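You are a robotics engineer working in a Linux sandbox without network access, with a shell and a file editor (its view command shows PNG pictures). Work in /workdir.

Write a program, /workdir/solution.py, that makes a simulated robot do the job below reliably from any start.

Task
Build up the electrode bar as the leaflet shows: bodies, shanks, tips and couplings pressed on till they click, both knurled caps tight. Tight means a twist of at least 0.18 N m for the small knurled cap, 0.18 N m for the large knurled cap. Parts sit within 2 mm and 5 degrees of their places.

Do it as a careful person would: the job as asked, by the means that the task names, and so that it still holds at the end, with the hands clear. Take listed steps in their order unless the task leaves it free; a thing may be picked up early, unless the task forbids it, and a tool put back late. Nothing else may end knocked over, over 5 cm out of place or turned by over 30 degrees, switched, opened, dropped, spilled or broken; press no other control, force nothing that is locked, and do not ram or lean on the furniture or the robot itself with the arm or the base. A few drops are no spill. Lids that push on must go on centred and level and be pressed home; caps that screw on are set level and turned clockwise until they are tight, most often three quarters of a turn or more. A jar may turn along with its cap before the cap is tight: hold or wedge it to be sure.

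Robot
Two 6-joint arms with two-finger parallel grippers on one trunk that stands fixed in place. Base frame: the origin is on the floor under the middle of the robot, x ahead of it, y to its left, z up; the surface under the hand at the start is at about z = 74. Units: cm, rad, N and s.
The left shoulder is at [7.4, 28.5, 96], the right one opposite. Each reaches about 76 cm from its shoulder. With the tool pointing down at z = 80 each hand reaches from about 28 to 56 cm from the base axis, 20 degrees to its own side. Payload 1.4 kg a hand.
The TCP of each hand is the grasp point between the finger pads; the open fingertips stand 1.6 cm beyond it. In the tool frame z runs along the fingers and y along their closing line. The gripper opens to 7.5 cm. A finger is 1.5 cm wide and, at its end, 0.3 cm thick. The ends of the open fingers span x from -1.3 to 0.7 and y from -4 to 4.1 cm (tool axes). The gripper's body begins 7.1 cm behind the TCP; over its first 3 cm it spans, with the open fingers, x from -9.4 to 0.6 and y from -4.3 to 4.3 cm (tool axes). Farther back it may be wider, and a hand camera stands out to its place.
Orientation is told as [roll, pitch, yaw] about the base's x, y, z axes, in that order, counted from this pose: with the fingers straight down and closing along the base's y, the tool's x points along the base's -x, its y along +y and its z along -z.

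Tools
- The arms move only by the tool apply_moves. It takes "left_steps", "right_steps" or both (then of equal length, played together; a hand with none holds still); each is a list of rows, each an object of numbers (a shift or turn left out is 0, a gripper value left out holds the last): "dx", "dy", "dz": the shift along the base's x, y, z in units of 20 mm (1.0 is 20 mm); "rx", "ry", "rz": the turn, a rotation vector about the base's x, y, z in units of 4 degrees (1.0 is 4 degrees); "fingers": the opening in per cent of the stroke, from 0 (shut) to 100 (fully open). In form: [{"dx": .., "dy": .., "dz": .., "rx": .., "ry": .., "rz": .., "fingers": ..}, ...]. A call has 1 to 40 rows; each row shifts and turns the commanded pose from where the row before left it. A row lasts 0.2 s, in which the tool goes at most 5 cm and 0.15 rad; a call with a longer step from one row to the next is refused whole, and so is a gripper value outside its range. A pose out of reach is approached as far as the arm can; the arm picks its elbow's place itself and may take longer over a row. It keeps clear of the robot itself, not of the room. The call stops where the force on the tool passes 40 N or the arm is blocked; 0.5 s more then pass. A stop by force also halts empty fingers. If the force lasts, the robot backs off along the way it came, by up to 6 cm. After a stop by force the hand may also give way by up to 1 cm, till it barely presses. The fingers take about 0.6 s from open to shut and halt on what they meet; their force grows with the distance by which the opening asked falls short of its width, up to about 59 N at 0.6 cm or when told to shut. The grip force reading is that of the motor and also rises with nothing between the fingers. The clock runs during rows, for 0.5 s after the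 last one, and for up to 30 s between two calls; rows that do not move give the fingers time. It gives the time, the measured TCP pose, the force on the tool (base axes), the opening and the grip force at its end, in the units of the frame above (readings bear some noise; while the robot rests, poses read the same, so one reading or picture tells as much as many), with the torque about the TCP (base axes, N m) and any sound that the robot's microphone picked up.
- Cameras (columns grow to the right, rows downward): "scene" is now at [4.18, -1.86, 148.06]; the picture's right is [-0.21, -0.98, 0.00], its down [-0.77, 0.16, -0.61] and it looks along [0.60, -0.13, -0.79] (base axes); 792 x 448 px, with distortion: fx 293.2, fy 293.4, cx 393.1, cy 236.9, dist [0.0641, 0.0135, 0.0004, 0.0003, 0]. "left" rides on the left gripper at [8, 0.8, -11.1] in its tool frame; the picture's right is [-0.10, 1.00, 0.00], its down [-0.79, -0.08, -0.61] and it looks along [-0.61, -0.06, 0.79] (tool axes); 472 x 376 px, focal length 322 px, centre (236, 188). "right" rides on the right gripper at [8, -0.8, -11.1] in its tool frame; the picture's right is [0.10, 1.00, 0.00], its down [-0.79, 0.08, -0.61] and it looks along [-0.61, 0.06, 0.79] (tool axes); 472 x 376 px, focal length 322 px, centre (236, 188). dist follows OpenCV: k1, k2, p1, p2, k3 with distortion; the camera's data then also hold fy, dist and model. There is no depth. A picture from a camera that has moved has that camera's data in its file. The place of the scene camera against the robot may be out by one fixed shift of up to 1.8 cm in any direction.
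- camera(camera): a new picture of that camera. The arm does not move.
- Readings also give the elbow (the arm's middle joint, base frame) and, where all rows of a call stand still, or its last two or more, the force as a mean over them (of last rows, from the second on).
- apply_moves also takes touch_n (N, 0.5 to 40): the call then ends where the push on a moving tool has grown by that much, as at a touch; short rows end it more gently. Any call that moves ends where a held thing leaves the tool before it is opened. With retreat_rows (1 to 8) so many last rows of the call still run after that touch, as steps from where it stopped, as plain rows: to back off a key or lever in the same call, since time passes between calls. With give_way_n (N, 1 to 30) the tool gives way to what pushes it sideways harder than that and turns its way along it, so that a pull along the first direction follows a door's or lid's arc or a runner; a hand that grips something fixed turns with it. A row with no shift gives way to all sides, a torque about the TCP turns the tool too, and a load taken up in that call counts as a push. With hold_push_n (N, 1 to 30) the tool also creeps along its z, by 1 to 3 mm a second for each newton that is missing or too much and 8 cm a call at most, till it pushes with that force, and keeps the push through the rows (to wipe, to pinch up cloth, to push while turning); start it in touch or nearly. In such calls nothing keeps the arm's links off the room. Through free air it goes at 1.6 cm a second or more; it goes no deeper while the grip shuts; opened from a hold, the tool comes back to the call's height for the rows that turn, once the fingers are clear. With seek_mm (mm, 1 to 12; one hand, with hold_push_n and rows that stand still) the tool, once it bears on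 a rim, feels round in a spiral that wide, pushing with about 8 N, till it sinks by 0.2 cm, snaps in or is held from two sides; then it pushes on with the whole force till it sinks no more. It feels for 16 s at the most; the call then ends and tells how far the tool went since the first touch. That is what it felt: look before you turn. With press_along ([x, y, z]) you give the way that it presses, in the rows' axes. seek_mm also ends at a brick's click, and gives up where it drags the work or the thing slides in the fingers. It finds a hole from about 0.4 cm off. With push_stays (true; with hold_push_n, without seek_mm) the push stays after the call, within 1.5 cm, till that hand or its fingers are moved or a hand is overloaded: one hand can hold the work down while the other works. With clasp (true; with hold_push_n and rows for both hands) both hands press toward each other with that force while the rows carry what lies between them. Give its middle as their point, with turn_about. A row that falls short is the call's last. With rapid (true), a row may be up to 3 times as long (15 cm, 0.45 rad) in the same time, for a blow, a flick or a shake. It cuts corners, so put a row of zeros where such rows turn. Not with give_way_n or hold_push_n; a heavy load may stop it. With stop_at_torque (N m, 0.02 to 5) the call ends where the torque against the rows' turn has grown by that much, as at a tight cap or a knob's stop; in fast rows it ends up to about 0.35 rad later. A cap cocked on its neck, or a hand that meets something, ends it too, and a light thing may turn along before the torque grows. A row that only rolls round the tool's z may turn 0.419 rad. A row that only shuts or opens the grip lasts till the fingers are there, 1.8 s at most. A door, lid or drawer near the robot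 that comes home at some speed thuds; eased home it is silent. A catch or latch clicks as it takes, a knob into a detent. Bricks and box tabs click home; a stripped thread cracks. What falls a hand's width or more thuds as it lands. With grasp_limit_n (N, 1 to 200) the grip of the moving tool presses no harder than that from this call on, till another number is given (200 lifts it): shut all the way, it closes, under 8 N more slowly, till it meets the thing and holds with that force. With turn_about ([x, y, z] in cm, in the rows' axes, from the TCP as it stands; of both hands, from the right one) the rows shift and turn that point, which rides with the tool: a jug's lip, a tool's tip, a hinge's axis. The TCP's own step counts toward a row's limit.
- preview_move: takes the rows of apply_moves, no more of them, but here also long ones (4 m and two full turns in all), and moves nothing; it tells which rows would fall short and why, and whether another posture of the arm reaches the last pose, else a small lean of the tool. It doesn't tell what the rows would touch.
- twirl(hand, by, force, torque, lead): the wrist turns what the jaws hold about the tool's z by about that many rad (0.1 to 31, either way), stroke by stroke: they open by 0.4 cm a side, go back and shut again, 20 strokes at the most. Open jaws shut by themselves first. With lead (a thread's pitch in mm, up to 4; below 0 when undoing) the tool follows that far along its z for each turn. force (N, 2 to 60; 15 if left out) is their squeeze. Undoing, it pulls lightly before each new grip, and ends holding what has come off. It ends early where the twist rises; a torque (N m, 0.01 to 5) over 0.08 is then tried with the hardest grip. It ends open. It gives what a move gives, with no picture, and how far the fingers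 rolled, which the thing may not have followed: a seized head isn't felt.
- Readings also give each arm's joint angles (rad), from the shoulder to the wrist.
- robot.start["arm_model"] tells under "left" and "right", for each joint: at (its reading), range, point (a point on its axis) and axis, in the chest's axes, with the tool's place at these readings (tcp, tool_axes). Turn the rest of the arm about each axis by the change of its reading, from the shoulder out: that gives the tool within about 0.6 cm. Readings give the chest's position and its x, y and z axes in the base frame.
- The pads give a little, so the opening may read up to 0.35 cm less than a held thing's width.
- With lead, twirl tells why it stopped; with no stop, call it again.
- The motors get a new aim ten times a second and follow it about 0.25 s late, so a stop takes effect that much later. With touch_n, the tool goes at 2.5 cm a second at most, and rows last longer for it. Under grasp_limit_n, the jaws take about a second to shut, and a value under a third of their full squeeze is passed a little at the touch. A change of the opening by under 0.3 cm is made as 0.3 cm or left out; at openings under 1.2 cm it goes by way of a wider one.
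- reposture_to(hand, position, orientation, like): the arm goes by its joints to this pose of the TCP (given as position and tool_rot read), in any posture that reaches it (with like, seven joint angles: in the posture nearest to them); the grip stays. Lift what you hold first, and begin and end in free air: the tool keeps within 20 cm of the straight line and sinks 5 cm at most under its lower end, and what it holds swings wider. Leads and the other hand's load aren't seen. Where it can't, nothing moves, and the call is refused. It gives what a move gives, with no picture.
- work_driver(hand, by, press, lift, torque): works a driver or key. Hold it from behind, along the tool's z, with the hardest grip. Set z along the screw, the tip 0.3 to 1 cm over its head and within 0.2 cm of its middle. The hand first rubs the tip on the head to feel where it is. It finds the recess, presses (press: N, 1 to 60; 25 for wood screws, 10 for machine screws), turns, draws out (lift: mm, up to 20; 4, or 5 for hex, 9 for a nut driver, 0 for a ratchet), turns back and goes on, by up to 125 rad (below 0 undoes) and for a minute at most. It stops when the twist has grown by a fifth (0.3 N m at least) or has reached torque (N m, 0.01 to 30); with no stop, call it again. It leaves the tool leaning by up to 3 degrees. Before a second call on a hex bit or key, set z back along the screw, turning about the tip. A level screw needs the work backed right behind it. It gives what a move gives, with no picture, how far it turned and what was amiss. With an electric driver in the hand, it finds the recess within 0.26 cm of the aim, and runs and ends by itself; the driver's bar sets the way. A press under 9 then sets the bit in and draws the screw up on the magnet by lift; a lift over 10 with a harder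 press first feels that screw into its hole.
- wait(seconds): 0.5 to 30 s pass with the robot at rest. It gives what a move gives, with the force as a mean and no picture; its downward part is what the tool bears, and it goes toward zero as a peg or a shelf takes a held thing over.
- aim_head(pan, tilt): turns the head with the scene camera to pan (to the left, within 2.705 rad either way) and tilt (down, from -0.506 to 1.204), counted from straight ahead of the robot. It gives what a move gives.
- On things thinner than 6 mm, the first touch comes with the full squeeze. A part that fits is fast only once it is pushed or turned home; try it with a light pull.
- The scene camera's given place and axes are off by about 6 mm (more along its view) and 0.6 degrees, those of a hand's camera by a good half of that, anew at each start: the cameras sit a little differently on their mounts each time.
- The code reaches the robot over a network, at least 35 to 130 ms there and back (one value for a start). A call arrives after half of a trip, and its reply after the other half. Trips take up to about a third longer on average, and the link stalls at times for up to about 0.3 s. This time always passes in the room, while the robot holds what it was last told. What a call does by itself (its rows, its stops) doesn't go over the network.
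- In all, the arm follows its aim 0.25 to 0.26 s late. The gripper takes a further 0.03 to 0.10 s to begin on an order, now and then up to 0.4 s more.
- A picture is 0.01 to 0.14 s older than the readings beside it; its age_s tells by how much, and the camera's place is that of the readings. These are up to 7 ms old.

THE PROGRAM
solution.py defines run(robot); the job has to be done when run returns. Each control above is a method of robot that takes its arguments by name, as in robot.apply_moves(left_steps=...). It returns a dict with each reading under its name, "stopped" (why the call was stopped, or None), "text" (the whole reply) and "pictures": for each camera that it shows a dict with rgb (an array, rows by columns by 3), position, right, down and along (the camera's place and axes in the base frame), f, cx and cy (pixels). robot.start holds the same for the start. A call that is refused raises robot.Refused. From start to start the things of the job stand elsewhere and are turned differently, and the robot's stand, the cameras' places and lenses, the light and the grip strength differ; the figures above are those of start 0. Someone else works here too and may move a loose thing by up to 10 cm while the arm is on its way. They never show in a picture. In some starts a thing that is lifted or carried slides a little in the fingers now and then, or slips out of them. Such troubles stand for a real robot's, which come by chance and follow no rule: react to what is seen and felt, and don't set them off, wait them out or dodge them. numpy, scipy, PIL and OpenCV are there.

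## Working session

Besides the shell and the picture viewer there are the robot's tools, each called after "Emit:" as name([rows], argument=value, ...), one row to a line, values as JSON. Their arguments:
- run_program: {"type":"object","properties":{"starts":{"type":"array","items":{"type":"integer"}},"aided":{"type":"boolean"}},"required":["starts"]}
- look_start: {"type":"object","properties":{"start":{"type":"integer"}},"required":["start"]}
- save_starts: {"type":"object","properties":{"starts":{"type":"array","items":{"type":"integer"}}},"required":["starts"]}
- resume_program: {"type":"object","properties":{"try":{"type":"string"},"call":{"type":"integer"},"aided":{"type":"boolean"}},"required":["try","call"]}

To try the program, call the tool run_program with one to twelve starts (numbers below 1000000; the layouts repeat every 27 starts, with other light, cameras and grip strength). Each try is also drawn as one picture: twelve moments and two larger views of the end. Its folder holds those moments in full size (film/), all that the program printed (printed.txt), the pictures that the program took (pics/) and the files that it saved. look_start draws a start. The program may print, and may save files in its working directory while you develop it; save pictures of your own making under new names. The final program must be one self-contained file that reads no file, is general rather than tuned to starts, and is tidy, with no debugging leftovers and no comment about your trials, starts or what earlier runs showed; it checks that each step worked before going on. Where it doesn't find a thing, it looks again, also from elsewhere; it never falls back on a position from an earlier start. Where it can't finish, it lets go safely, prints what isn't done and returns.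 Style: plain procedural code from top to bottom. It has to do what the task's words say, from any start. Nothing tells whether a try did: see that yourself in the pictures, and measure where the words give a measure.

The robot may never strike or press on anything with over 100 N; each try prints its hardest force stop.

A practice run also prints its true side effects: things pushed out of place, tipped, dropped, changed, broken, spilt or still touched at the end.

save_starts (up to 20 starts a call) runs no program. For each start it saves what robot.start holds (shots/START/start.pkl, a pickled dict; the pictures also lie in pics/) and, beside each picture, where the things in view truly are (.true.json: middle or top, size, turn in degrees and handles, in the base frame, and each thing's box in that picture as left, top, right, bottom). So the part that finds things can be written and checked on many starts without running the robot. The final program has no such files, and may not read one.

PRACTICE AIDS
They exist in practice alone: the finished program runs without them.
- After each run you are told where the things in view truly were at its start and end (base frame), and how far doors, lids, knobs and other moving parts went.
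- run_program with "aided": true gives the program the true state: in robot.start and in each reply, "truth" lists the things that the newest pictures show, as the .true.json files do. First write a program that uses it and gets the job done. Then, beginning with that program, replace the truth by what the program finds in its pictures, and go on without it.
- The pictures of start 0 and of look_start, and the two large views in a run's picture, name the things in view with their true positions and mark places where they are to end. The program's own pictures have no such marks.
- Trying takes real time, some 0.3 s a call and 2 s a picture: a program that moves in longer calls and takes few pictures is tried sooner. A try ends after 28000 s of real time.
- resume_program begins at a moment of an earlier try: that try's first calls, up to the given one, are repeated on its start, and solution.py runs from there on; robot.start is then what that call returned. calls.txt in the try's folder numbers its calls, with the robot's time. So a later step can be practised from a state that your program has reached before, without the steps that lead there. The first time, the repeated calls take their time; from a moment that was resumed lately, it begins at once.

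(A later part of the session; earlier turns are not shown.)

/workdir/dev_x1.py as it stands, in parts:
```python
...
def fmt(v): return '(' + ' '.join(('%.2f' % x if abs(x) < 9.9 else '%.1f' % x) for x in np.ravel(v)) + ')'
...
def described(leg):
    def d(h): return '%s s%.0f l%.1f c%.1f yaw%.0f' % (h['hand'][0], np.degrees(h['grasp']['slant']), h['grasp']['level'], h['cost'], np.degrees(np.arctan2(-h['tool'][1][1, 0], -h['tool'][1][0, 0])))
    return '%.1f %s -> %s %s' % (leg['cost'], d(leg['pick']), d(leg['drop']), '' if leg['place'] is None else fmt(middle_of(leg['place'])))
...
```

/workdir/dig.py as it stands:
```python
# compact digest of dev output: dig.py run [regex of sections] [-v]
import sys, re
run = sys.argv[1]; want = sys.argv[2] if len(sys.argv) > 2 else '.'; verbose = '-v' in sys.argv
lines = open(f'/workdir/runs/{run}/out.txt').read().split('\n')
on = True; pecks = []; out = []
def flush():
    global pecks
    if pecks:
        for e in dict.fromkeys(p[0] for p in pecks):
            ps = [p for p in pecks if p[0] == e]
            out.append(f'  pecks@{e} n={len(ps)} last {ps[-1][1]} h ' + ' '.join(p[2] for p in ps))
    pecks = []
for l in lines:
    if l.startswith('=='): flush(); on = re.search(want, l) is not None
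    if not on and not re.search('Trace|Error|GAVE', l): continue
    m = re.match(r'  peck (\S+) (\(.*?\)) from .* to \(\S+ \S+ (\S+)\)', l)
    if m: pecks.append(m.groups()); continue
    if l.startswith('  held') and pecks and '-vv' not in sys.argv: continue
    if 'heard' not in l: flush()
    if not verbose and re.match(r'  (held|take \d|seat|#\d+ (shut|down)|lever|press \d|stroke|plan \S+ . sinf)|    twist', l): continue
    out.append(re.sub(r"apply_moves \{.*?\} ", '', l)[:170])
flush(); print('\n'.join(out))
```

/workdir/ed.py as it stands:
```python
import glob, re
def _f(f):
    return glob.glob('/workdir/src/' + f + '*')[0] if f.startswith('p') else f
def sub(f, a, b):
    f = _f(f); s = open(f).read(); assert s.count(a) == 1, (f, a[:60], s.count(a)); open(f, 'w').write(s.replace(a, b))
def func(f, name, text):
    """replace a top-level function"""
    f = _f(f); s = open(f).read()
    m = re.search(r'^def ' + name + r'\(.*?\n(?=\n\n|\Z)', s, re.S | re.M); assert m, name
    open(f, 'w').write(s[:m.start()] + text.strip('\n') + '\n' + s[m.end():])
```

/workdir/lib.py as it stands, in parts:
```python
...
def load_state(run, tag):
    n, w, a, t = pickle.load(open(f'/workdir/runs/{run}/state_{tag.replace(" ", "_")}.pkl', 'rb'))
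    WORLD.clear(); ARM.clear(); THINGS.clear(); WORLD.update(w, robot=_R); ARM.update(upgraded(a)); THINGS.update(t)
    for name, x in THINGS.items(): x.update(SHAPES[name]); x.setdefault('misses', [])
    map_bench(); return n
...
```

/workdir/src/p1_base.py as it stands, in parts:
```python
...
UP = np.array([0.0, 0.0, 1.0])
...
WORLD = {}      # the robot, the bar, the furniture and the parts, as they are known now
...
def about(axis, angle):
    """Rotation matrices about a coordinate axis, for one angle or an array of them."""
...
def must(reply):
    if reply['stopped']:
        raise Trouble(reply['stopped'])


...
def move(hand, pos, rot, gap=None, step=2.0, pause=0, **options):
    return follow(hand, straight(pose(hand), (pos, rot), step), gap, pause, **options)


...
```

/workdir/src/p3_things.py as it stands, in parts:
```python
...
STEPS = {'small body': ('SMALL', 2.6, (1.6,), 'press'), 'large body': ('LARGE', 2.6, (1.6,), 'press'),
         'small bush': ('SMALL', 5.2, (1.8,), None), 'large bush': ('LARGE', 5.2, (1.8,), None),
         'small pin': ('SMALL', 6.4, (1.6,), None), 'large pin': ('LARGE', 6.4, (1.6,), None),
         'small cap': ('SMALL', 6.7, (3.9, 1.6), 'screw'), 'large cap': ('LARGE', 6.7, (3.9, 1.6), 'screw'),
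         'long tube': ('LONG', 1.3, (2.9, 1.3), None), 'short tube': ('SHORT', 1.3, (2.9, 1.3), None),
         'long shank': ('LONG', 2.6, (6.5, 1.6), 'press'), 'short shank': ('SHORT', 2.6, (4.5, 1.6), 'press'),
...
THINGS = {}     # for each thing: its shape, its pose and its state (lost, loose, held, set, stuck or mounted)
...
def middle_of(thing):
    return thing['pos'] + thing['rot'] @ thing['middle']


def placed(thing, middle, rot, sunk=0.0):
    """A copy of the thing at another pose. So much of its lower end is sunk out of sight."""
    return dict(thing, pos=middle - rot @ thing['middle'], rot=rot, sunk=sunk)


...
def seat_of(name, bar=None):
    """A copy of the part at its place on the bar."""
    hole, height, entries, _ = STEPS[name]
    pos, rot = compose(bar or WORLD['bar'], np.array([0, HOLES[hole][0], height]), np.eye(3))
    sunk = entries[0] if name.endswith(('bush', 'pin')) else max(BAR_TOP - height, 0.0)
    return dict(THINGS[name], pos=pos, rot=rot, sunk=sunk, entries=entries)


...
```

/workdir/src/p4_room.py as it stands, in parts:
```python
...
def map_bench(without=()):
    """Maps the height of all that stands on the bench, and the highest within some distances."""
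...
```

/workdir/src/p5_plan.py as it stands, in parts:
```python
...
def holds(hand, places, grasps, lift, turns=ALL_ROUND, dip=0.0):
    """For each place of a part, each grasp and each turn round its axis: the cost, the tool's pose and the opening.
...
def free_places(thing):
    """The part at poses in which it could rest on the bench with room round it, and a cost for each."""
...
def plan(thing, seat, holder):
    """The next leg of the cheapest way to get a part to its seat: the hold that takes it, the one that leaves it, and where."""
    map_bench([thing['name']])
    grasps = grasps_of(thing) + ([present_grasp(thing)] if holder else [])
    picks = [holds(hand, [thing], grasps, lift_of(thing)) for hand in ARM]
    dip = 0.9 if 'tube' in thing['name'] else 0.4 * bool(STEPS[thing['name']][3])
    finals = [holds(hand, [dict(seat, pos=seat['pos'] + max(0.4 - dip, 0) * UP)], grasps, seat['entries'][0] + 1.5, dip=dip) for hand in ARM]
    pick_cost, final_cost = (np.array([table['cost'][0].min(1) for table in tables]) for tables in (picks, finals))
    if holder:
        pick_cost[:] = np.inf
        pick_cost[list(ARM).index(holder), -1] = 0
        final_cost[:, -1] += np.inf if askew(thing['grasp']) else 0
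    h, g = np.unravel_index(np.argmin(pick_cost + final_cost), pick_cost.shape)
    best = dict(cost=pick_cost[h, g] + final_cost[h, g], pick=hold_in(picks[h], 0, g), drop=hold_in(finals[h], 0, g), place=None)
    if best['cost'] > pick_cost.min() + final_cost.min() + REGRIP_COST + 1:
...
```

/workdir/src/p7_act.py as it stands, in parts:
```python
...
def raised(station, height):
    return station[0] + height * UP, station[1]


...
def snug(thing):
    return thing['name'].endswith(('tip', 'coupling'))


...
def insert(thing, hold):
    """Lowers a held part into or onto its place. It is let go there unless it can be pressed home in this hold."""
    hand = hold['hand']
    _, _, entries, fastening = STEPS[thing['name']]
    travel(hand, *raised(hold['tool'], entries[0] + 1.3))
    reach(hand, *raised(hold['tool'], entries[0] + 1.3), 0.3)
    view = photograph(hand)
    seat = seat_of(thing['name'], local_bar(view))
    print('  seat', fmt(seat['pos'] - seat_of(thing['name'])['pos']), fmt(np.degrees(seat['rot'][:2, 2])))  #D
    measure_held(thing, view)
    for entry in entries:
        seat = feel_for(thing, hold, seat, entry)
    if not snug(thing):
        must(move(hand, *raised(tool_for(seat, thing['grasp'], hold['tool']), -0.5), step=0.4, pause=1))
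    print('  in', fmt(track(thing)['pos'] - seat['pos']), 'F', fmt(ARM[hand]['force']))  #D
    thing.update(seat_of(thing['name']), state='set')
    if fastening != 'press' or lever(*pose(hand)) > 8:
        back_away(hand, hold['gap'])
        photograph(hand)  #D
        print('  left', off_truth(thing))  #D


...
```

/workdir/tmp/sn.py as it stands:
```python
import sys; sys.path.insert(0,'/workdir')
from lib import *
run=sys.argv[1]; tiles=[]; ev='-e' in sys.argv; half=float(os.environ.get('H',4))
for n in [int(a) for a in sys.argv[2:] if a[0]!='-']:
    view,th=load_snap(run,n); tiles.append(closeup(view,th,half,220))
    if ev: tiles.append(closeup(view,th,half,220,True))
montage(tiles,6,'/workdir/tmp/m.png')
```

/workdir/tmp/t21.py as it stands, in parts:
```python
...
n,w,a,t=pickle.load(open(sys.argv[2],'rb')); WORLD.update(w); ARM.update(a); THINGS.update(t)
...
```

```bash
cd /workdir && python3 - <<'E'
from ed import *
sub('p5', '''    dip = 0.9 if 'tube' in thing['name'] else 0.4 * bool(STEPS[thing['name']][3])
    finals = [holds(hand, [dict(seat, pos=seat['pos'] + max(0.4 - dip, 0) * UP)]''', '''    rise, dip = (0.0, 0.4) if STEPS[thing['name']][3] else (0.5, 0.4) if 'tube' in thing['name'] else (0.4, 0.0)
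    finals = [holds(hand, [dict(seat, pos=seat['pos'] + rise * UP)]''')
sub('p7', "    if not snug(thing):\n        must(move(hand, *raised(tool_for", "    if not snug(thing) and 'tube' not in thing['name']:\n        must(move(hand, *raised(tool_for")
E
cat > tmp/tube.py <<'E'
import sys; sys.path.insert(0,'/workdir')
from lib import *
for run in sys.argv[1:]:
  for n,prev in (('long tube','large cap'),('short tube','long tube')):
    load_state(run,prev); WORLD['failed']=[]; t=THINGS[n]
    print(run,fmt(WORLD['bar'][0][:2]),n,described(plan(t,seat_of(n),None)))
    for yaw in (0,90):
        t.update(placed(t,np.array([36,-9,74.35]),about(2,np.radians(yaw))@about(1,np.pi/2)))
        map_bench([n]); pl,c=free_places(t); t.update(placed(t,middle_of(pl[0]),t['rot']))
        print('    lying',fmt(middle_of(t)),described(plan(t,seat_of(n),None)))
E
python3 tmp/tube.py 037_start29 037_start35 037_start18 | cut -c1-150;  python3 dig.py 037_start32 "large body" | grep -v "resync\|^left\|^right" | cut -c1-210 | head -24
```

```text
037_start29 (48.0 -11.1) long tube 0.1 l s-12 l6.0 c0.0 yaw90 -> l s-12 l6.0 c0.1 yaw-150 
  bred rate_grips left cost 3.1 reach 0.91 room 1.12 depth 0.25 width 0.8 (-7.95 52.1 -2.29) (3.99 0.25 0.25)
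  bred rate_grips right cost 1.7 reach 1.81 room 1.30 depth 0.32 width 0.7 (0.43 0.44 0.23) (3.72 0.14 0.32)
    lying (36.0 -24.0 74.3) 13.4 r s90 l4.1 c1.9 yaw-0 -> r s90 l4.1 c1.9 yaw90 (36.0 -24.0 74.3)
    lying (36.0 -24.0 74.3) 7.2 r s55 l4.7 c3.7 yaw90 -> r s55 l4.7 c3.5 yaw0 
037_start29 (48.0 -11.1) short tube 4.2 r s48 l4.1 c2.1 yaw40 -> r s48 l4.1 c2.1 yaw40 
  bred rate_grips left cost 1.1 reach 1.96 room 0.90 depth 0.50 width 5.8 (-90.0 51.8 -0.05) (2.63 0.24 0.25)
  bred rate_grips right cost 1.0 reach 1.56 room 0.89 depth 0.52 width 5.8 (91.8 -5.78 0.26) (2.99 -0.22 0.27)
    lying (36.0 -24.0 74.3) 13.0 r s90 l3.1 c1.9 yaw-0 -> r s90 l3.1 c1.9 yaw90 (36.0 -24.0 74.3)
    lying (36.0 -24.0 74.3) 7.1 r s55 l4.1 c3.6 yaw90 -> r s55 l4.1 c3.5 yaw50 
037_start35 (53.0 -5.95) long tube 0.5 l s30 l6.7 c0.3 yaw-28 -> l s30 l6.7 c0.3 yaw-0 
  bred rate_grips left cost 4.7 reach 0.84 room 1.19 depth 0.25 width 5.2 (-78.7 50.0 0.17) (1.71 0.25 0.25)
  bred rate_grips right cost 1.6 reach 2.47 room 1.30 depth 0.32 width 0.7 (-0.17 -0.08 0.12) (3.84 -0.15 0.32)
    lying (42.0 -27.0 74.3) 13.1 r s90 l4.1 c1.9 yaw-0 -> r s90 l4.1 c1.9 yaw-90 (42.0 -27.0 74.3)
  bred rate_grips left cost 3.1 reach 0.79 room 1.10 depth 0.26 width 0.7 (-89.0 53.2 -0.03) (5.98 0.24 0.27)
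  bred rate_grips right cost 1.6 reach 1.98 room 1.30 depth 0.32 width 0.7 (-90.2 -0.26 -1.27) (3.96 0.15 0.32)
    lying (42.0 -27.0 74.3) 1.6 r snan l4.0 c1.6 yaw-90 -> r s-55 l4.7 c4.5 yaw150 
037_start35 (53.0 -5.95) short tube 4.2 l s48 l4.1 c2.1 yaw37 -> l s48 l4.1 c2.1 yaw-30 
  bred rate_grips left cost 1.9 reach 0.72 room 0.89 depth 0.50 width 5.8 (-90.4 53.0 1.43) (0.73 0.25 0.26)
  bred rate_grips right cost 1.4 reach 2.01 room 0.89 depth 0.48 width 5.8 (91.0 3.48 -0.92) (3.63 0.02 0.23)
    lying (42.0 -27.0 74.3) 13.0 r s90 l3.1 c1.9 yaw-0 -> r s90 l3.1 c1.9 yaw-90 (42.0 -27.0 74.3)
  bred rate_grips left cost 3.1 reach 0.77 room 1.10 depth 0.26 width 0.8 (-84.8 53.2 0.41) (3.96 0.24 0.27)
  bred rate_grips right cost 1.2 reach 1.83 room 0.90 depth 0.50 width 5.8 (-0.07 12.1 0.10) (3.63 0.24 0.25)
    lying (42.0 -27.0 74.3) 1.2 r snan l3.6 c1.2 yaw-0 -> r s-55 l5.0 c4.8 yaw-100 
037_start18 (48.0 3.85) long tube 0.0 l s0 l6.7 c0.0 yaw79 -> l s0 l6.7 c0.0 yaw-0 
  bred rate_grips left cost 2.7 reach 0.99 room 1.20 depth 0.25 width 0.7 (0.08 49.6 -0.69) (3.11 0.24 0.25)
  bred rate_grips right cost 1.6 reach 2.44 room 1.30 depth 0.32 width 0.7 (-0.94 -0.86 0.23) (4.07 -0.39 0.32)
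    lying (42.0 -18.0 74.3) 13.7 r s90 l4.1 c1.9 yaw-0 -> r s90 l4.1 c1.9 yaw120 (42.0 -18.0 74.3)
  bred rate_grips left cost 2.7 reach 1.49 room 0.88 depth 0.25 width 0.7 (-89.9 44.0 0.07) (3.26 0.24 0.25)
  bred rate_grips right cost 1.7 reach 1.36 room 1.30 depth 0.31 width 0.7 (-90.1 -0.27 -2.07) (4.11 -0.26 0.31)
    lying (42.0 -18.0 74.3) 1.7 r snan l4.1 c1.7 yaw-90 -> l s-55 l4.7 c4.5 yaw70 
037_start18 (48.0 3.85) short tube 0.3 l s20 l4.5 c0.1 yaw-80 -> l s20 l4.5 c0.2 yaw-40 
  bred rate_grips left cost 1.3 reach 1.66 room 0.61 depth 0.48 width 5.8 (-88.1 43.5 -0.17) (2.48 0.27 0.25)
  bred rate_grips right cost 1.2 reach 2.57 room 0.90 depth 0.47 width 5.8 (89.0 3.56 0.23) (2.95 -0.17 0.22)
    lying (42.0 -18.0 74.3) 13.3 r s90 l3.1 c1.9 yaw-0 -> r s90 l3.1 c1.9 yaw120 (42.0 -18.0 74.3)
  bred rate_grips left cost 1.4 reach 1.01 room 0.90 depth 0.46 width 5.8 (-1.34 52.5 0.21) (2.55 0.23 0.21)
  bred rate_grips right cost 1.2 reach 2.44 room 0.90 depth 0.51 width 5.8 (0.59 -0.43 0.50) (2.20 0.17 0.26)
    lying (42.0 -18.0 74.3) 1.2 r snan l2.2 c1.2 yaw1 -> l s-48 l4.1 c4.6 yaw-150 
bar (48.0 8.92 74.0) (0.00 0.00 0.02) lost []
== large body t 206.8
  examine (47.9 -12.1 75.7) fit 0.80 seen 0.91 lead 0.54 T[-0.09 -0.15 -0.03 t90/90] #135
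  examine (47.9 -12.0 75.7) fit 0.86 seen 0.91 lead 0.60 T[-0.07 -0.12 -0.02 t90/90] #138
  bred rate_grips left cost 0.5 reach 1.53 room 0.68 depth 0.59 width 3.4 (7.08 54.8 1.14) (3.97 -0.34 0.60)
  bred rate_grips right cost 0.6 reach 1.47 room 0.68 depth 0.62 width 3.4 (6.59 39.2 3.15) (4.06 -0.65 0.98)
  plan 0.5 l snan l4.0 c0.5 yaw5 -> l s55 l3.8 c3.0 yaw0 
  #145 over err (-0.02 0.02 0.34) 0.2deg gap 4.11
  pecks@1.6 n=18 last (-0.45 -0.26) h 1.17 1.17 1.19 1.23 1.25 1.23 1.21 1.29 1.28 1.25 1.16 1.30 1.26 1.20 1.24 1.27 1.28 1.07
  in (0.33 0.25 1.02) F (-5.30 6.00 2.30)
   !! #274 t=408.5 ['heard: thud']
  left T[50.36 -11.38 72.46 t0/99]
  over (0.07 0.09 0.19 0.10 0.12 0.12 0.24 0.19) 1.00 (-0.01 -0.01 -0.01) T[64.86 -8.18 72.46 t0/90] #278
  TROUBLE the large body isn't between the fingers 278
  over (0.12 0.13 0.18 0.16 0.13 0.13 0.24 0.19) 1.00 (0.00 -0.01 -0.00) T[64.86 -8.18 72.46 t0/90] #279
  over (0.00 0.00 0.00 0.00 0.00 0.00 0.01 0.12) 1.00 (0.00 0.00 0.00) T[64.86 -8.18 72.46 t0/90] #283
  over (0.08 0.09 0.04 0.21 0.08 0.15 0.15 0.12) 0.72 (0.02 -0.00 0.02) T[64.86 -8.18 72.46 t0/90] #286
  over (0.08 0.13 0.07 0.13 0.10 0.11 0.09 0.18) 0.65 (0.01 0.00 0.00) T[64.86 -8.18 72.46 t0/90] #291
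  TROUBLE the large body isn't down in its place 291
  review lost small bush T[1.08 -7.08 0.70 t0/90] #297
  TROUBLE the large body is nowhere to be seen 349
  TROUBLE the large body is nowhere to be seen 406
  TROUBLE the large body is nowhere to be seen 463
  TROUBLE the large body is nowhere to be seen 527
```

```bash
cd /workdir && sed -n '/^== large body/,/thud/p' runs/037_start32/out.txt | grep -v resync | cut -c1-150 | awk 'NR>5' | head -30; python3 tmp/sn.py 037_start32 149 152 160 167 270 278
```

```text
  plan 0.5 l snan l4.0 c0.5 yaw5 -> l s55 l3.8 c3.0 yaw0 
  take 0.91 0.90 (0.05 0.05 0.05) T[-0.02 -0.07 0.03 t89/90] #143
  #145 over err (-0.02 0.02 0.34) 0.2deg gap 4.11
  #146 down err (-0.23 0.17 -0.35) 1.0deg gap 4.11
  #147 shut 3.37 err (-0.19 0.11 -0.38) 0.8deg gap 3.26
  held 0.55 (0.02 0.02 0.09) -0.2deg T[0.10 -0.06 0.95 t90/56] #149
  plan 0.4 l sinf l0.0 c0.8 yaw6 -> l sinf l0.0 c0.4 yaw-140 
  seat (-0.01 0.06 0.06) (0.11 0.11)
  held 0.63 (-0.09 -0.01 0.14) -0.0deg T[-0.56 -0.44 -0.33 t0/34] #152
  peck 1.6 (-0.01 0.06) from (0.01 -0.09 2.10) to (0.03 0.01 1.17) F (0.00 0.20 0.80)
  held 0.60 (-0.06 -0.00 0.07) 0.0deg T[-0.58 -0.45 -0.37 t0/33] #157
  peck 1.6 (-0.13 -0.02) from (0.08 0.02 2.07) to (0.10 -0.04 1.17) F (-0.70 1.10 0.80)
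  held 0.61 (-0.07 0.00 0.08) 0.1deg T[-0.59 -0.51 -0.46 t0/33] #161
  peck 1.6 (0.11 0.18) from (-0.00 -0.03 2.03) to (0.20 0.11 1.19) F (-0.40 -0.30 1.70)
  held 0.64 (-0.05 0.00 0.03) 0.1deg T[-0.53 -0.35 -0.33 t1/31] #165
  peck 1.6 (-0.09 0.18) from (-0.10 0.15 1.90) to (-0.11 0.08 1.23) F (-2.10 1.20 0.90)
  held 0.64 (-0.06 -0.00 0.04) 0.1deg T[-0.57 -0.42 -0.37 t0/31] #174
  peck 1.6 (-0.21 -0.06) from (-0.01 -0.02 2.06) to (0.13 0.15 1.25) F (-1.10 0.80 2.00)
  held 0.71 (-0.04 0.00 0.01) 0.1deg T[-0.45 -0.33 -0.35 t1/29] #181
  peck 1.6 (0.19 0.06) from (0.06 0.01 2.17) to (0.02 0.14 1.23) F (-1.90 1.10 3.20)
  held 0.65 (-0.06 -0.00 0.02) 0.1deg T[-0.50 -0.35 -0.29 t1/27] #187
  peck 1.6 (-0.17 -0.18) from (0.05 0.06 2.05) to (-0.03 0.16 1.21) F (-1.70 0.70 2.00)
  held 0.63 (-0.05 -0.00 0.00) 0.2deg T[-0.47 -0.31 -0.25 t1/26] #192
  peck 1.6 (0.15 -0.10) from (-0.01 0.07 2.10) to (0.05 0.20 1.29) F (-0.20 -0.70 1.60)
  held 0.63 (-0.02 0.00 -0.04) 0.1deg T[-0.37 -0.26 -0.24 t1/24] #198
  peck 1.6 (0.03 0.34) from (0.06 0.01 2.05) to (0.11 0.09 1.28) F (-2.10 1.90 0.70)
  held 0.65 (-0.01 0.00 -0.06) 0.2deg T[-0.45 -0.23 -0.22 t0/23] #203
  peck 1.6 (0.03 -0.22) from (-0.02 0.02 2.17) to (-0.05 0.09 1.25) F (0.30 0.20 0.30)
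  held 0.62 (-0.02 -0.00 -0.05) 0.2deg T[-0.40 -0.24 -0.27 t1/21] #211
  peck 1.6 (-0.37 -0.10) from (0.05 -0.04 2.14) to (0.07 -0.05 1.16) F (-4.10 5.40 1.80)Traceback (most recent call last):
  File "/workdir/tmp/sn.py", line 5, in <module>
    view,th=load_snap(run,n); tiles.append(closeup(view,th,half,220))
            ~~~~~~~~~^^^^^^^
  File "/workdir/lib.py", line 96, in load_snap
    view, w, a, t, thing, truth = pickle.load(open(f'/workdir/runs/{run}/snap/{n:04d}.pkl', 'rb'))
                                              ~~~~^^^^^^^^^^^^^^^^^^^^^^^^^^^^^^^^^^^^^^^^^^^^^^^
FileNotFoundError: [Errno 2] No such file or directory: '/workdir/runs/037_start32/snap/0160.pkl'
```

```bash
cd /workdir && cat > tmp/heldstat.py <<'E'
import sys,re,glob,numpy as np,collections
S=collections.defaultdict(list)
for f in sorted(glob.glob(f'runs/{sys.argv[1]}_*/out.txt')):
    sec=None; run=f.split('/')[1]; last=None
    for l in open(f):
        if l.startswith('=='): sec=' '.join(l.split()[1:3])
        m=re.match(r'  held ([\d.]+) \((.*?)\) (\S+)deg T\[(\S+) (\S+) (\S+) t(\d+)/(\d+)\] #(\d+)',l)
        if m:
            fit=float(m[1]); ch=np.linalg.norm([float(x) for x in m[2].split()]); e=np.linalg.norm([float(m[i]) for i in (4,5,6)]); dt=abs(int(m[7])-int(m[8])); dt=min(dt,abs(180-int(m[7])-int(m[8])))
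            S[sec].append(fit)
            if (fit<0.62 or ch>0.45 or dt>7 or e>1.0) and last!=(run,sec): print(run,sec,l.strip()); last=(run,sec)
for k,v in S.items(): print(k,len(v),np.percentile(v,[0,5,25,50]).round(2))
E
python3 tmp/heldstat.py 037
```

```text
037_start18 large pin held 0.54 (-0.03 0.01 -0.02) 0.2deg T[-0.13 -0.22 0.01 t1/0] #383
037_start19 small pin held 0.48 (0.01 -0.04 -0.00) 0.1deg T[0.13 -0.17 0.46 t0/0] #326
037_start30 small pin held 0.37 (0.00 0.01 -0.01) 0.6deg T[0.18 -0.34 -0.08 t1/0] #298
037_start32 large body held 0.55 (0.02 0.02 0.09) -0.2deg T[0.10 -0.06 0.95 t90/56] #149
037_start35 short tube held 0.58 (-0.18 -0.00 0.11) 0.4deg T[-0.14 0.34 -0.13 t91/91] #766
037_start37 small bush held 0.59 (-0.05 -0.00 0.01) -0.2deg T[-0.16 -0.12 -0.01 t0/0] #240
037_start37 short shank held 0.29 (0.06 -0.01 0.04) 1.0deg T[-0.16 0.17 0.35 t101/100] #769
037_start44 small pin held 0.58 (0.05 -0.01 0.09) -1.0deg T[0.06 0.10 0.41 t1/1] #342
037_start44 large pin held 0.60 (-0.05 0.00 -0.01) 0.1deg T[0.01 -0.01 0.06 t0/0] #376
small body 56 [0.62 0.8  0.87 0.92]
large body 70 [0.55 0.61 0.76 0.9 ]
small bush 76 [0.59 0.64 0.7  0.76]
large bush 53 [0.71 0.73 0.77 0.81]
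small pin 27 [0.37 0.42 0.64 0.72]
large pin 26 [0.54 0.56 0.68 0.72]
small cap 22 [0.77 0.8  0.88 0.92]
large cap 23 [0.77 0.79 0.88 0.9 ]
long tube 26 [0.63 0.64 0.68 0.72]
short tube 121 [0.58 0.67 0.78 0.91]
long shank 45 [0.64 0.73 0.83 0.85]
short shank 62 [0.29 0.78 0.85 0.89]
first tip 27 [0.81 0.83 0.84 0.89]
second tip 25 [0.77 0.79 0.85 0.87]
blue coupling 60 [0.75 0.76 0.8  0.83]
red coupling 78 [0.67 0.69 0.76 0.8 ]
```

```bash
cd /workdir && ls && wc -l src/* && cat build.sh && cat ed.py
```

```text
__pycache__
barfit.py
build.sh
calls.py
dev.py
dev_m.py
dev_survey.py
dev_x1.py
dig.py
ed.py
harness.py
kfit.py
kin.py
lib.py
mont.py
moved.py
pics
runs
shots
solution.py
src
start0
tmp
tr.py
vis.py
   261 src/p1_base.py
   411 src/p2_cam.py
   401 src/p3_things.py
   214 src/p4_room.py
   254 src/p5_plan.py
   188 src/p6_look.py
   470 src/p7_act.py
  2199 total
#!/bin/bash
# build.sh [devfiles]: with devfiles, the dev harness is appended; without, the lines marked #D are left out
cd /workdir
if [ -n "$1" ]; then cat src/p*.py | sed 's/^def run(robot)/def main(robot)/' > solution.py; cat "$@" harness.py >> solution.py; else cat src/p*.py | grep -v '  #D$' > solution.py; fi
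python3 -c "import ast;ast.parse(open('solution.py').read())" && wc -l solution.py; python3 -m pyflakes solution.py 2>/dev/null | head
import glob, re
def _f(f):
    return glob.glob('/workdir/src/' + f + '*')[0] if f.startswith('p') else f
def sub(f, a, b):
    f = _f(f); s = open(f).read(); assert s.count(a) == 1, (f, a[:60], s.count(a)); open(f, 'w').write(s.replace(a, b))
def func(f, name, text):
    """replace a top-level function"""
    f = _f(f); s = open(f).read()
    m = re.search(r'^def ' + name + r'\(.*?\n(?=\n\n|\Z)', s, re.S | re.M); assert m, name
    open(f, 'w').write(s[:m.start()] + text.strip('\n') + '\n' + s[m.end():])
```

```bash
cd /workdir && cat src/p5*
```

```text
# ---------------------------------------------------------------------------------------------- planning

BACK_OFF = 3.5
REGRIP_COST = 2.0
CHANCE = np.random.default_rng(0)
SLANTS = np.radians([0, 10, 20, 30, 40, 48, 55, 68, 90, 112, 125, 138, -12, -25, -40, -48, -55, -68, -90, -112, -125, -138])
ALL_ROUND, LEVEL = np.radians(np.arange(0, 360, 10)), np.radians([90, -90])
PAD = np.array([[0.5, 0, 1.6], [-0.65, 0, 1.6], [-3.1, 0, -1.2], [0.6, 0, -1.2]])


def grip_drum(thing):
    """The stretch of a part that the fingers take: its low end, its high end and its radius."""
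    return thing['drums'][-1] - [0, 0.4, 0] if 'pin' in thing['name'] else max(thing['drums'], key=lambda drum: drum[2])


def grasps_of(thing):
    """The ways to hold a part: its pose in the tool frame, the slant of its axis there, and a cost."""
    low, high, radius = grip_drum(thing)
    axis_points = np.arange(low + 0.025, high, 0.05)
    grasps = []
    for slant in SLANTS:
        rot = about(1, slant + np.pi)
        across = rot[:, 0] * np.sign(rot[2, 0])
        overhang = ((PAD[:2] - [-0.15, 0, 1.6]) @ across).max()
        steep = abs(slant) > 0.8
        for beyond in np.unique(np.minimum((0.85, 0.6, 0.3), thing['radius'] - 0.15)) if steep else (0.7,):
            options = []
            for level in np.arange(high + 0.2, low - 0.1, -max(0.25, (high - low) / 12)):
                pos = np.array([-0.15, 0, 1.6 - ((beyond - overhang) / across[2] if steep else 0.62)]) - level * rot[:, 2]
                x, _, z = (pos + axis_points[:, None] * rot[:, 2]).T
                touching = axis_points[(z < 1.6) & (x < 0.5) & (x > -0.6 - 0.9 * (1.55 - z))]
                clear = 'pin' not in thing['name'] or ((PAD - pos) @ rot[:, 2]).min() > low + 0.35
                if len(touching) >= (12 if radius > 0.5 else 6) and touching.max() - level < 2.6 and clear:
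                    cost = 2.5 * max(0, 1.35 - 0.05 * len(touching))
                    cost += steep * (0.2 * abs(touching.mean() - thing['length'] / 2) + 2 * max(0.7 - beyond, 0))
                    options.append(dict(pose=(pos, rot), slant=slant, level=level, width=2 * radius, cost=cost))
            if options:
                best = int(np.argmin([option['cost'] + 0.01 * abs(option['level'] - high + 1.2) for option in options]))
                grasps += [options[i] for i in sorted({0, best // 3, 2 * best // 3, best, (best + len(options)) // 2})]
    return grasps


def present_grasp(thing):
    return dict(pose=thing['grasp'], slant=np.inf, level=0.0, width=ARM[holder_of(thing)]['gap'] + 0.1, cost=0.0)


def askew(grasp):
    return abs(grasp[1][1, 2]) > 0.2


def holds(hand, places, grasps, lift, turns=ALL_ROUND, dip=0.0):
    """For each place of a part, each grasp and each turn round its axis: the cost, the tool's pose and the opening.

    The hand must be able to lift the part by so much, and its shut fingers must have room to dip by so much.
    In the grasp that it has now, the fingertips may meet the bench a little before the part does.
    """
    frames = np.array([place['rot'] if place['rot'][2, 2] > 0.9 else axis_frame(place['rot'][:, 2]) for place in places])[:, None, None] @ about(2, turns)
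    shift, spin = (np.array(column)[:, None] for column in zip(*(inverted(*grasp['pose']) for grasp in grasps)))
    pos, rot = compose((np.array([place['pos'] for place in places])[:, None, None], frames), shift, spin)
    cost, gaps = np.full(pos.shape[:3], np.inf), np.zeros(pos.shape[:3])
    index = np.nonzero((rot[..., 2, 2] < -0.5) & (np.abs(rot[..., 2, 1]) < 0.4))
    spare_reach = np.minimum(ease(hand, pos[index], rot[index]), ease(hand, pos[index] + lift * UP, rot[index]) + 0.1)
    index, spare_reach = tuple(i[spare_reach > 0] for i in index), spare_reach[spare_reach > 0]
    p, r, width = pos[index], rot[index], np.array([grasp['width'] for grasp in grasps])[index[1]]
    leeway = np.array([0.6 * np.isinf(grasp['slant']) for grasp in grasps])[index[1]]
    base = 2 * np.maximum(1 - spare_reach, 0) ** 2 + 2 * (1 + r[:, 2, 2]) + 6 * r[:, 2, 1] ** 2 + shunned(hand, p, r)
    todo = np.ones(len(p), bool)
    for spare, extra in ((1.3, 0), (0.7, 0.8)):
        gap = np.maximum(width + spare, 1.3)
        things, bench = np.full((2, len(p)), -1.0)
        things[todo], bench[todo] = hand_room(p[todo], r[todo], gap[todo])
        scrape, bench = 3 * np.maximum(0.25 - bench, 0), bench + leeway
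        clear = (things > 0) & (bench > 0)
        things[clear] = np.minimum(things[clear], hand_room(*backed(p[clear], r[clear], 0.5 * BACK_OFF), gap[clear])[0])
        things[clear] = np.minimum(things[clear], hand_room(p[clear] - dip * UP, r[clear], width[clear])[0] + 0.15)
        total = base + extra + 5 * np.maximum(0.6 - things, 0) ** 2 + scrape
        better = (things > 0) & (bench > 0) & (total < cost[index])
        chosen = tuple(i[better] for i in index)
        cost[chosen], gaps[chosen] = total[better], gap[better]
        todo = (np.minimum(things, 3 * bench) > -0.4) & (np.minimum(things, 3 * bench) < 0.3)
    return dict(hand=hand, grasps=grasps, cost=cost + np.array([[grasp['cost']] for grasp in grasps]), pos=pos, rot=rot, gap=gaps)


def hold_in(table, place, grasp, turn_index=None):
    """One hold out of a table, at its best turn unless one is given."""
    at = place, grasp, table['cost'][place, grasp].argmin() if turn_index is None else turn_index
    return dict(hand=table['hand'], grasp=table['grasps'][grasp], cost=table['cost'][at], gap=table['gap'][at],
                tool=(table['pos'][at], table['rot'][at]))


def skin_of(thing):
    return carried(thing['pos'], thing['rot'], np.vstack([surface(piece, 0.3) for piece in thing['pieces']]))


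def rate_grips(thing, pos, rot, _):
    """For tool poses round a part: the cost of shutting the fingers there, the spare room, the centred place and the width."""
    x, y, z = np.moveaxis((skin_of(thing) - pos[:, None]) @ rot, -1, 0)
    between = (z < 1.6) & (x < 0.7) & (x > -0.85 - 0.9 * (1.6 - z))
    sides = np.array([(y * between).min(1), (y * between).max(1)])
    pos, width = pos + sides.mean(0)[:, None] * rot[..., 1], np.ptp(sides, axis=0)
    room = np.min([hand_room(pos, rot, width + 0.8)[0], *hand_room(*backed(pos, rot, 2), width + 0.8), STROKE - 0.8 - width], axis=0)
    skew = np.arcsin(np.minimum(np.abs(rot[..., 1] @ thing['rot'][:, 2]), 1))
    cost = 2 * np.sin(2 * skew) + (0.5 + 20 * abs(thing['rot'][2, 2])) * skew + 6 * rot[:, 2, 1] ** 2
    return cost + 30 * np.maximum(-0.1 - hand_room(pos, rot, width)[1], 0), room, pos, width


def rate_pushes(thing, pos, rot, shift):
    """The same for shut fingers that go along a part's axis. They should be square to it, and not lead with their slanted backs."""
    room = np.min([hand_room(pos + share * shift, rot, 0.0) for share in np.linspace(0, 1, 4)], axis=(0, 1))
    ahead = unit(shift) @ rot
    return 8 * ahead[:, 2] ** 2 + 2 * np.maximum(-ahead[:, 0], 0), room, pos, np.zeros(len(pos))


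def bred(hand, thing, levels, shift, rate):
    """The best hold that comes of random ones, from which the hand can go on by a shift.

    Each is the tool's yaw, lean and roll, a point of the part's axis between two levels, and that point's place on the pads.
    """
    low, high = np.array([(-4, -0.6, -0.8, levels[0], -1.0, 0.1), (4, 1.15, 0.8, levels[1], 0.4, 1.2)])
    tries = CHANCE.uniform(low, high, (60000, 6))
    for scatter in (0.06, 0.04, 0.03, 0.02, 0.01, 0):
        rot = tool_rotation(*tries[:, :3].T)
        pos = thing['pos'] + tries[:, 3:4] * thing['rot'][:, 2] - tries[:, 4:5] * rot[..., 0] - (1.6 - tries[:, 5:]) * rot[..., 2]
        spare_reach = np.minimum(ease(hand, pos, rot), ease(hand, pos + shift, rot))
        kept = np.flatnonzero(spare_reach > -0.3)[:2500]
        if not len(kept):
            return dict(cost=np.inf)
        tries, rot, spare_reach = tries[kept], rot[kept], spare_reach[kept]
        cost, room, pos, width = rate(thing, pos[kept], rot, shift)
        depth = np.min([tries[:, 5], 0.5 - tries[:, 4], (tries[:, 4] + 0.6 + 0.9 * tries[:, 5]) / 1.35], axis=0)
        depth += 0.25 * (width > thing['length'])
        cost += 2 * np.maximum(1 - spare_reach, 0) ** 2 + 30 * np.maximum(0.35 - spare_reach, 0) + 20 * np.maximum(0.6 - depth, 0) ** 2
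        cost += 8 * np.maximum(0.5 - room, 0) ** 2 + 30 * np.maximum(-room, 0)
        cost += 0.3 * np.abs(tries[:, 3] - np.mean(levels)) + shunned(hand, pos, rot)
        order = np.argsort(cost)[:60]
        tries = np.vstack([tries[order], np.clip(CHANCE.normal(np.tile(tries[order], (25, 1)), scatter * (high - low)), low, high)])
    i = order[0]
    print('  bred', rate.__name__, hand, 'cost %.1f reach %.2f room %.2f depth %.2f width %.1f' % (cost[i], spare_reach[i], room[i], depth[i], width[i]), fmt(np.degrees(tries[0, :3])), fmt(tries[0, 3:]))  #D
    grasp = dict(pose=relative((pos[i], rot[i]), thing['pos'], thing['rot']), slant=np.nan, level=tries[0, 3], width=width[i])
    possible = room[i] > -0.11 and spare_reach[i] > 0.15
    return dict(hand=hand, grasp=grasp, cost=cost[i] if possible else np.inf, gap=width[i] + 0.8, tool=(pos[i], rot[i]))


def cheapest(options):
    return min(options, key=lambda option: option['cost'])


def rough_hold(thing):
    """A hold that only serves to get a part out of a tight spot or in from afar. It may be askew or by the ends."""
    lowest = max(thing['sunk'], 1.7 * ('pin' in thing['name'] and thing['rot'][2, 2] > 0.8)) + 0.5
    return cheapest(bred(hand, thing, (lowest, thing['length'] - 0.3), lift_of(thing) * UP, rate_grips) for hand in ARM)


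def sliding_hold(thing, distance):
    """Where the shut fingers stand to slide a lying part along its axis. The cost is mostly that of taking it afterwards."""
    along = np.sign(distance) * thing['rot'][:, 2]
    if min(room_of(skin_of(thing) + step * along, 0.0)[0].min() for step in np.arange(1, abs(distance) + 1)) < 0:
        return dict(cost=np.inf)
    behind, shift = -2.0 if distance > 0 else thing['length'] + 2, (abs(distance) + 1.5) * along
    hold = cheapest(bred(hand, thing, (behind, behind), shift, rate_pushes) for hand in ARM)
    return dict(hold, shift=shift, cost=1 + hold['cost'] / 2 + rough_hold(dict(thing, pos=thing['pos'] + abs(distance) * along))['cost'])


def free_places(thing):
    """The part at poses in which it could rest on the bench with room round it, and a cost for each."""
    grid = np.stack(np.meshgrid(np.arange(27, 68, 3.0), np.arange(-57, 57, 3.0)), -1).reshape(-1, 2)
    inside = -(grid @ WORLD['floor'][:, :2].T + WORLD['floor'][:, 2]).max(1)
    taken = cv2.distanceTransform((WORLD['heights'][..., 0] == 0).astype(np.uint8), cv2.DIST_L2, 3) * MAP_CELL
    room = taken[heights_at(grid)] - thing['length'] / 2
    costs = 0.2 * np.maximum(5 - inside, 0) + 0.25 * np.maximum(4 - room, 0) + 0.008 * np.linalg.norm(grid - middle_of(thing)[:2], axis=1)
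    spots = [i for i in np.argsort(costs) if inside[i] > 0 and room[i] > 1.5][:90]
    if not spots:
        raise Trouble(f"there is no free place for the {thing['name']}")
    rests = [(rot, height, 3.0 * stands(thing)) for rot, height in thing['rests'][1::2]]
    rests += [(about(2, yaw), thing['length'] / 2, 0.0) for yaw in ALL_ROUND[:18:2] if stands(thing)]
    places = [placed(thing, np.r_[grid[i], TABLE + height], rot) for i in spots for rot, height, _ in rests]
    return places, np.array([costs[i] + extra for i in spots for *_, extra in rests])


def lever(pos, rot):
    """How far the wrist's first joint is to the side of a tool that pushes down."""
    return np.linalg.norm((rot @ (WRIST_TO_TCP + [0, 0, WRIST]))[..., :2], axis=-1)


def pressing_hold(thing):
    """The hold in which a part on the bar is best pushed down."""
    map_bench([thing['name']])
    grasps, options = [grasp for grasp in grasps_of(thing) if abs(grasp['slant']) < 0.9], []
    for hand in ARM:
        table = holds(hand, [thing], grasps, 0, dip=0.6)
        table['cost'] += 0.25 * lever(table['pos'], table['rot'])
        options.append(hold_in(table, 0, table['cost'][0].min(1).argmin()))
    return cheapest(options)


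def turning_hold(thing):
    """The hold from which a cap is best turned clockwise, and the angle of the stroke."""
    map_bench([thing['name']])
    grasps, options = [grasp for grasp in grasps_of(thing) if abs(grasp['slant']) < 0.6], []
    for hand in ARM:
        table = holds(hand, [thing], grasps, 0, dip=0.6)
        for steps in (3, 6, 9, 12):
            worst = np.max([np.roll(table['cost'][0], i, 1) for i in range(steps + 1)], axis=0)
            worst += np.array([[2 * abs(grasp['slant']) + 12 / steps] for grasp in grasps])
            hold = hold_in(table, 0, *np.unravel_index(worst.argmin(), worst.shape))
            options.append((dict(hold, cost=worst.min()), ALL_ROUND[steps]))
    return min(options, key=lambda option: option[0]['cost'])


def lift_of(thing):
    """How far a part must be lifted to come free."""
    seat = seat_of(thing['name'])
    return 2 + (seat['entries'][0] if np.linalg.norm((thing['pos'] - seat['pos'])[:2]) < 1 else thing['sunk'])


def plan(thing, seat, holder):
    """The next leg of the cheapest way to get a part to its seat: the hold that takes it, the one that leaves it, and where."""
    map_bench([thing['name']])
    grasps = grasps_of(thing) + ([present_grasp(thing)] if holder else [])
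    picks = [holds(hand, [thing], grasps, lift_of(thing)) for hand in ARM]
    rise, dip = (0.0, 0.4) if STEPS[thing['name']][3] else (0.5, 0.4) if 'tube' in thing['name'] else (0.4, 0.0)
    finals = [holds(hand, [dict(seat, pos=seat['pos'] + rise * UP)], grasps, seat['entries'][0] + 1.5, dip=dip) for hand in ARM]
    pick_cost, final_cost = (np.array([table['cost'][0].min(1) for table in tables]) for tables in (picks, finals))
    if holder:
        pick_cost[:] = np.inf
        pick_cost[list(ARM).index(holder), -1] = 0
        final_cost[:, -1] += np.inf if askew(thing['grasp']) else 0
    h, g = np.unravel_index(np.argmin(pick_cost + final_cost), pick_cost.shape)
    best = dict(cost=pick_cost[h, g] + final_cost[h, g], pick=hold_in(picks[h], 0, g), drop=hold_in(finals[h], 0, g), place=None)
    if best['cost'] > pick_cost.min() + final_cost.min() + REGRIP_COST + 1:
        places, place_cost = free_places(thing)
        resting = np.min([holds(hand, places[::13], grasps, 2, LEVEL)['cost'].min((0, 2)) for hand in ARM], axis=0)
        slants = np.array([grasp['slant'] for grasp in grasps])
        scores = [np.where(slants == slant, cost + np.minimum(resting, 20), np.inf) for cost in (*pick_cost, *final_cost) for slant in set(slants)]
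        useful = sorted({int(score.argmin()) for score in scores if np.isfinite(score.min())})
        tables = [holds(hand, places, [grasps[g] for g in useful], 2, LEVEL) for hand in ARM]
        rest_cost = np.array([table['cost'].min(2) for table in tables])
        to_go = (rest_cost + final_cost[:, None, useful]).min((0, 2))
        for _ in range(3):
            leaving = rest_cost + (to_go + place_cost)[:, None] + REGRIP_COST
            to_go = np.minimum(to_go, (rest_cost + leaving.min(1, keepdims=True)).min((0, 2)))
        total = leaving + pick_cost[:, None, useful]
        h, p, g = np.unravel_index(np.argmin(total), total.shape)
        if total[h, p, g] < best['cost']:
            best = dict(cost=total[h, p, g], pick=hold_in(picks[h], 0, useful[g]), drop=hold_in(tables[h], p, g), place=places[p])
    if not holder and best['cost'] > final_cost.min() + 8:
        rough = rough_hold(thing)
        if rough['cost'] > 9 and abs(thing['rot'][2, 2]) < 0.3:
            rough = cheapest([rough, sliding_hold(thing, 6), sliding_hold(thing, -6)])
        if rough['cost'] + 2 < best['pick']['cost'] or np.isinf(best['cost']):
            best.update(cost=rough['cost'], pick=rough)
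    return best
```

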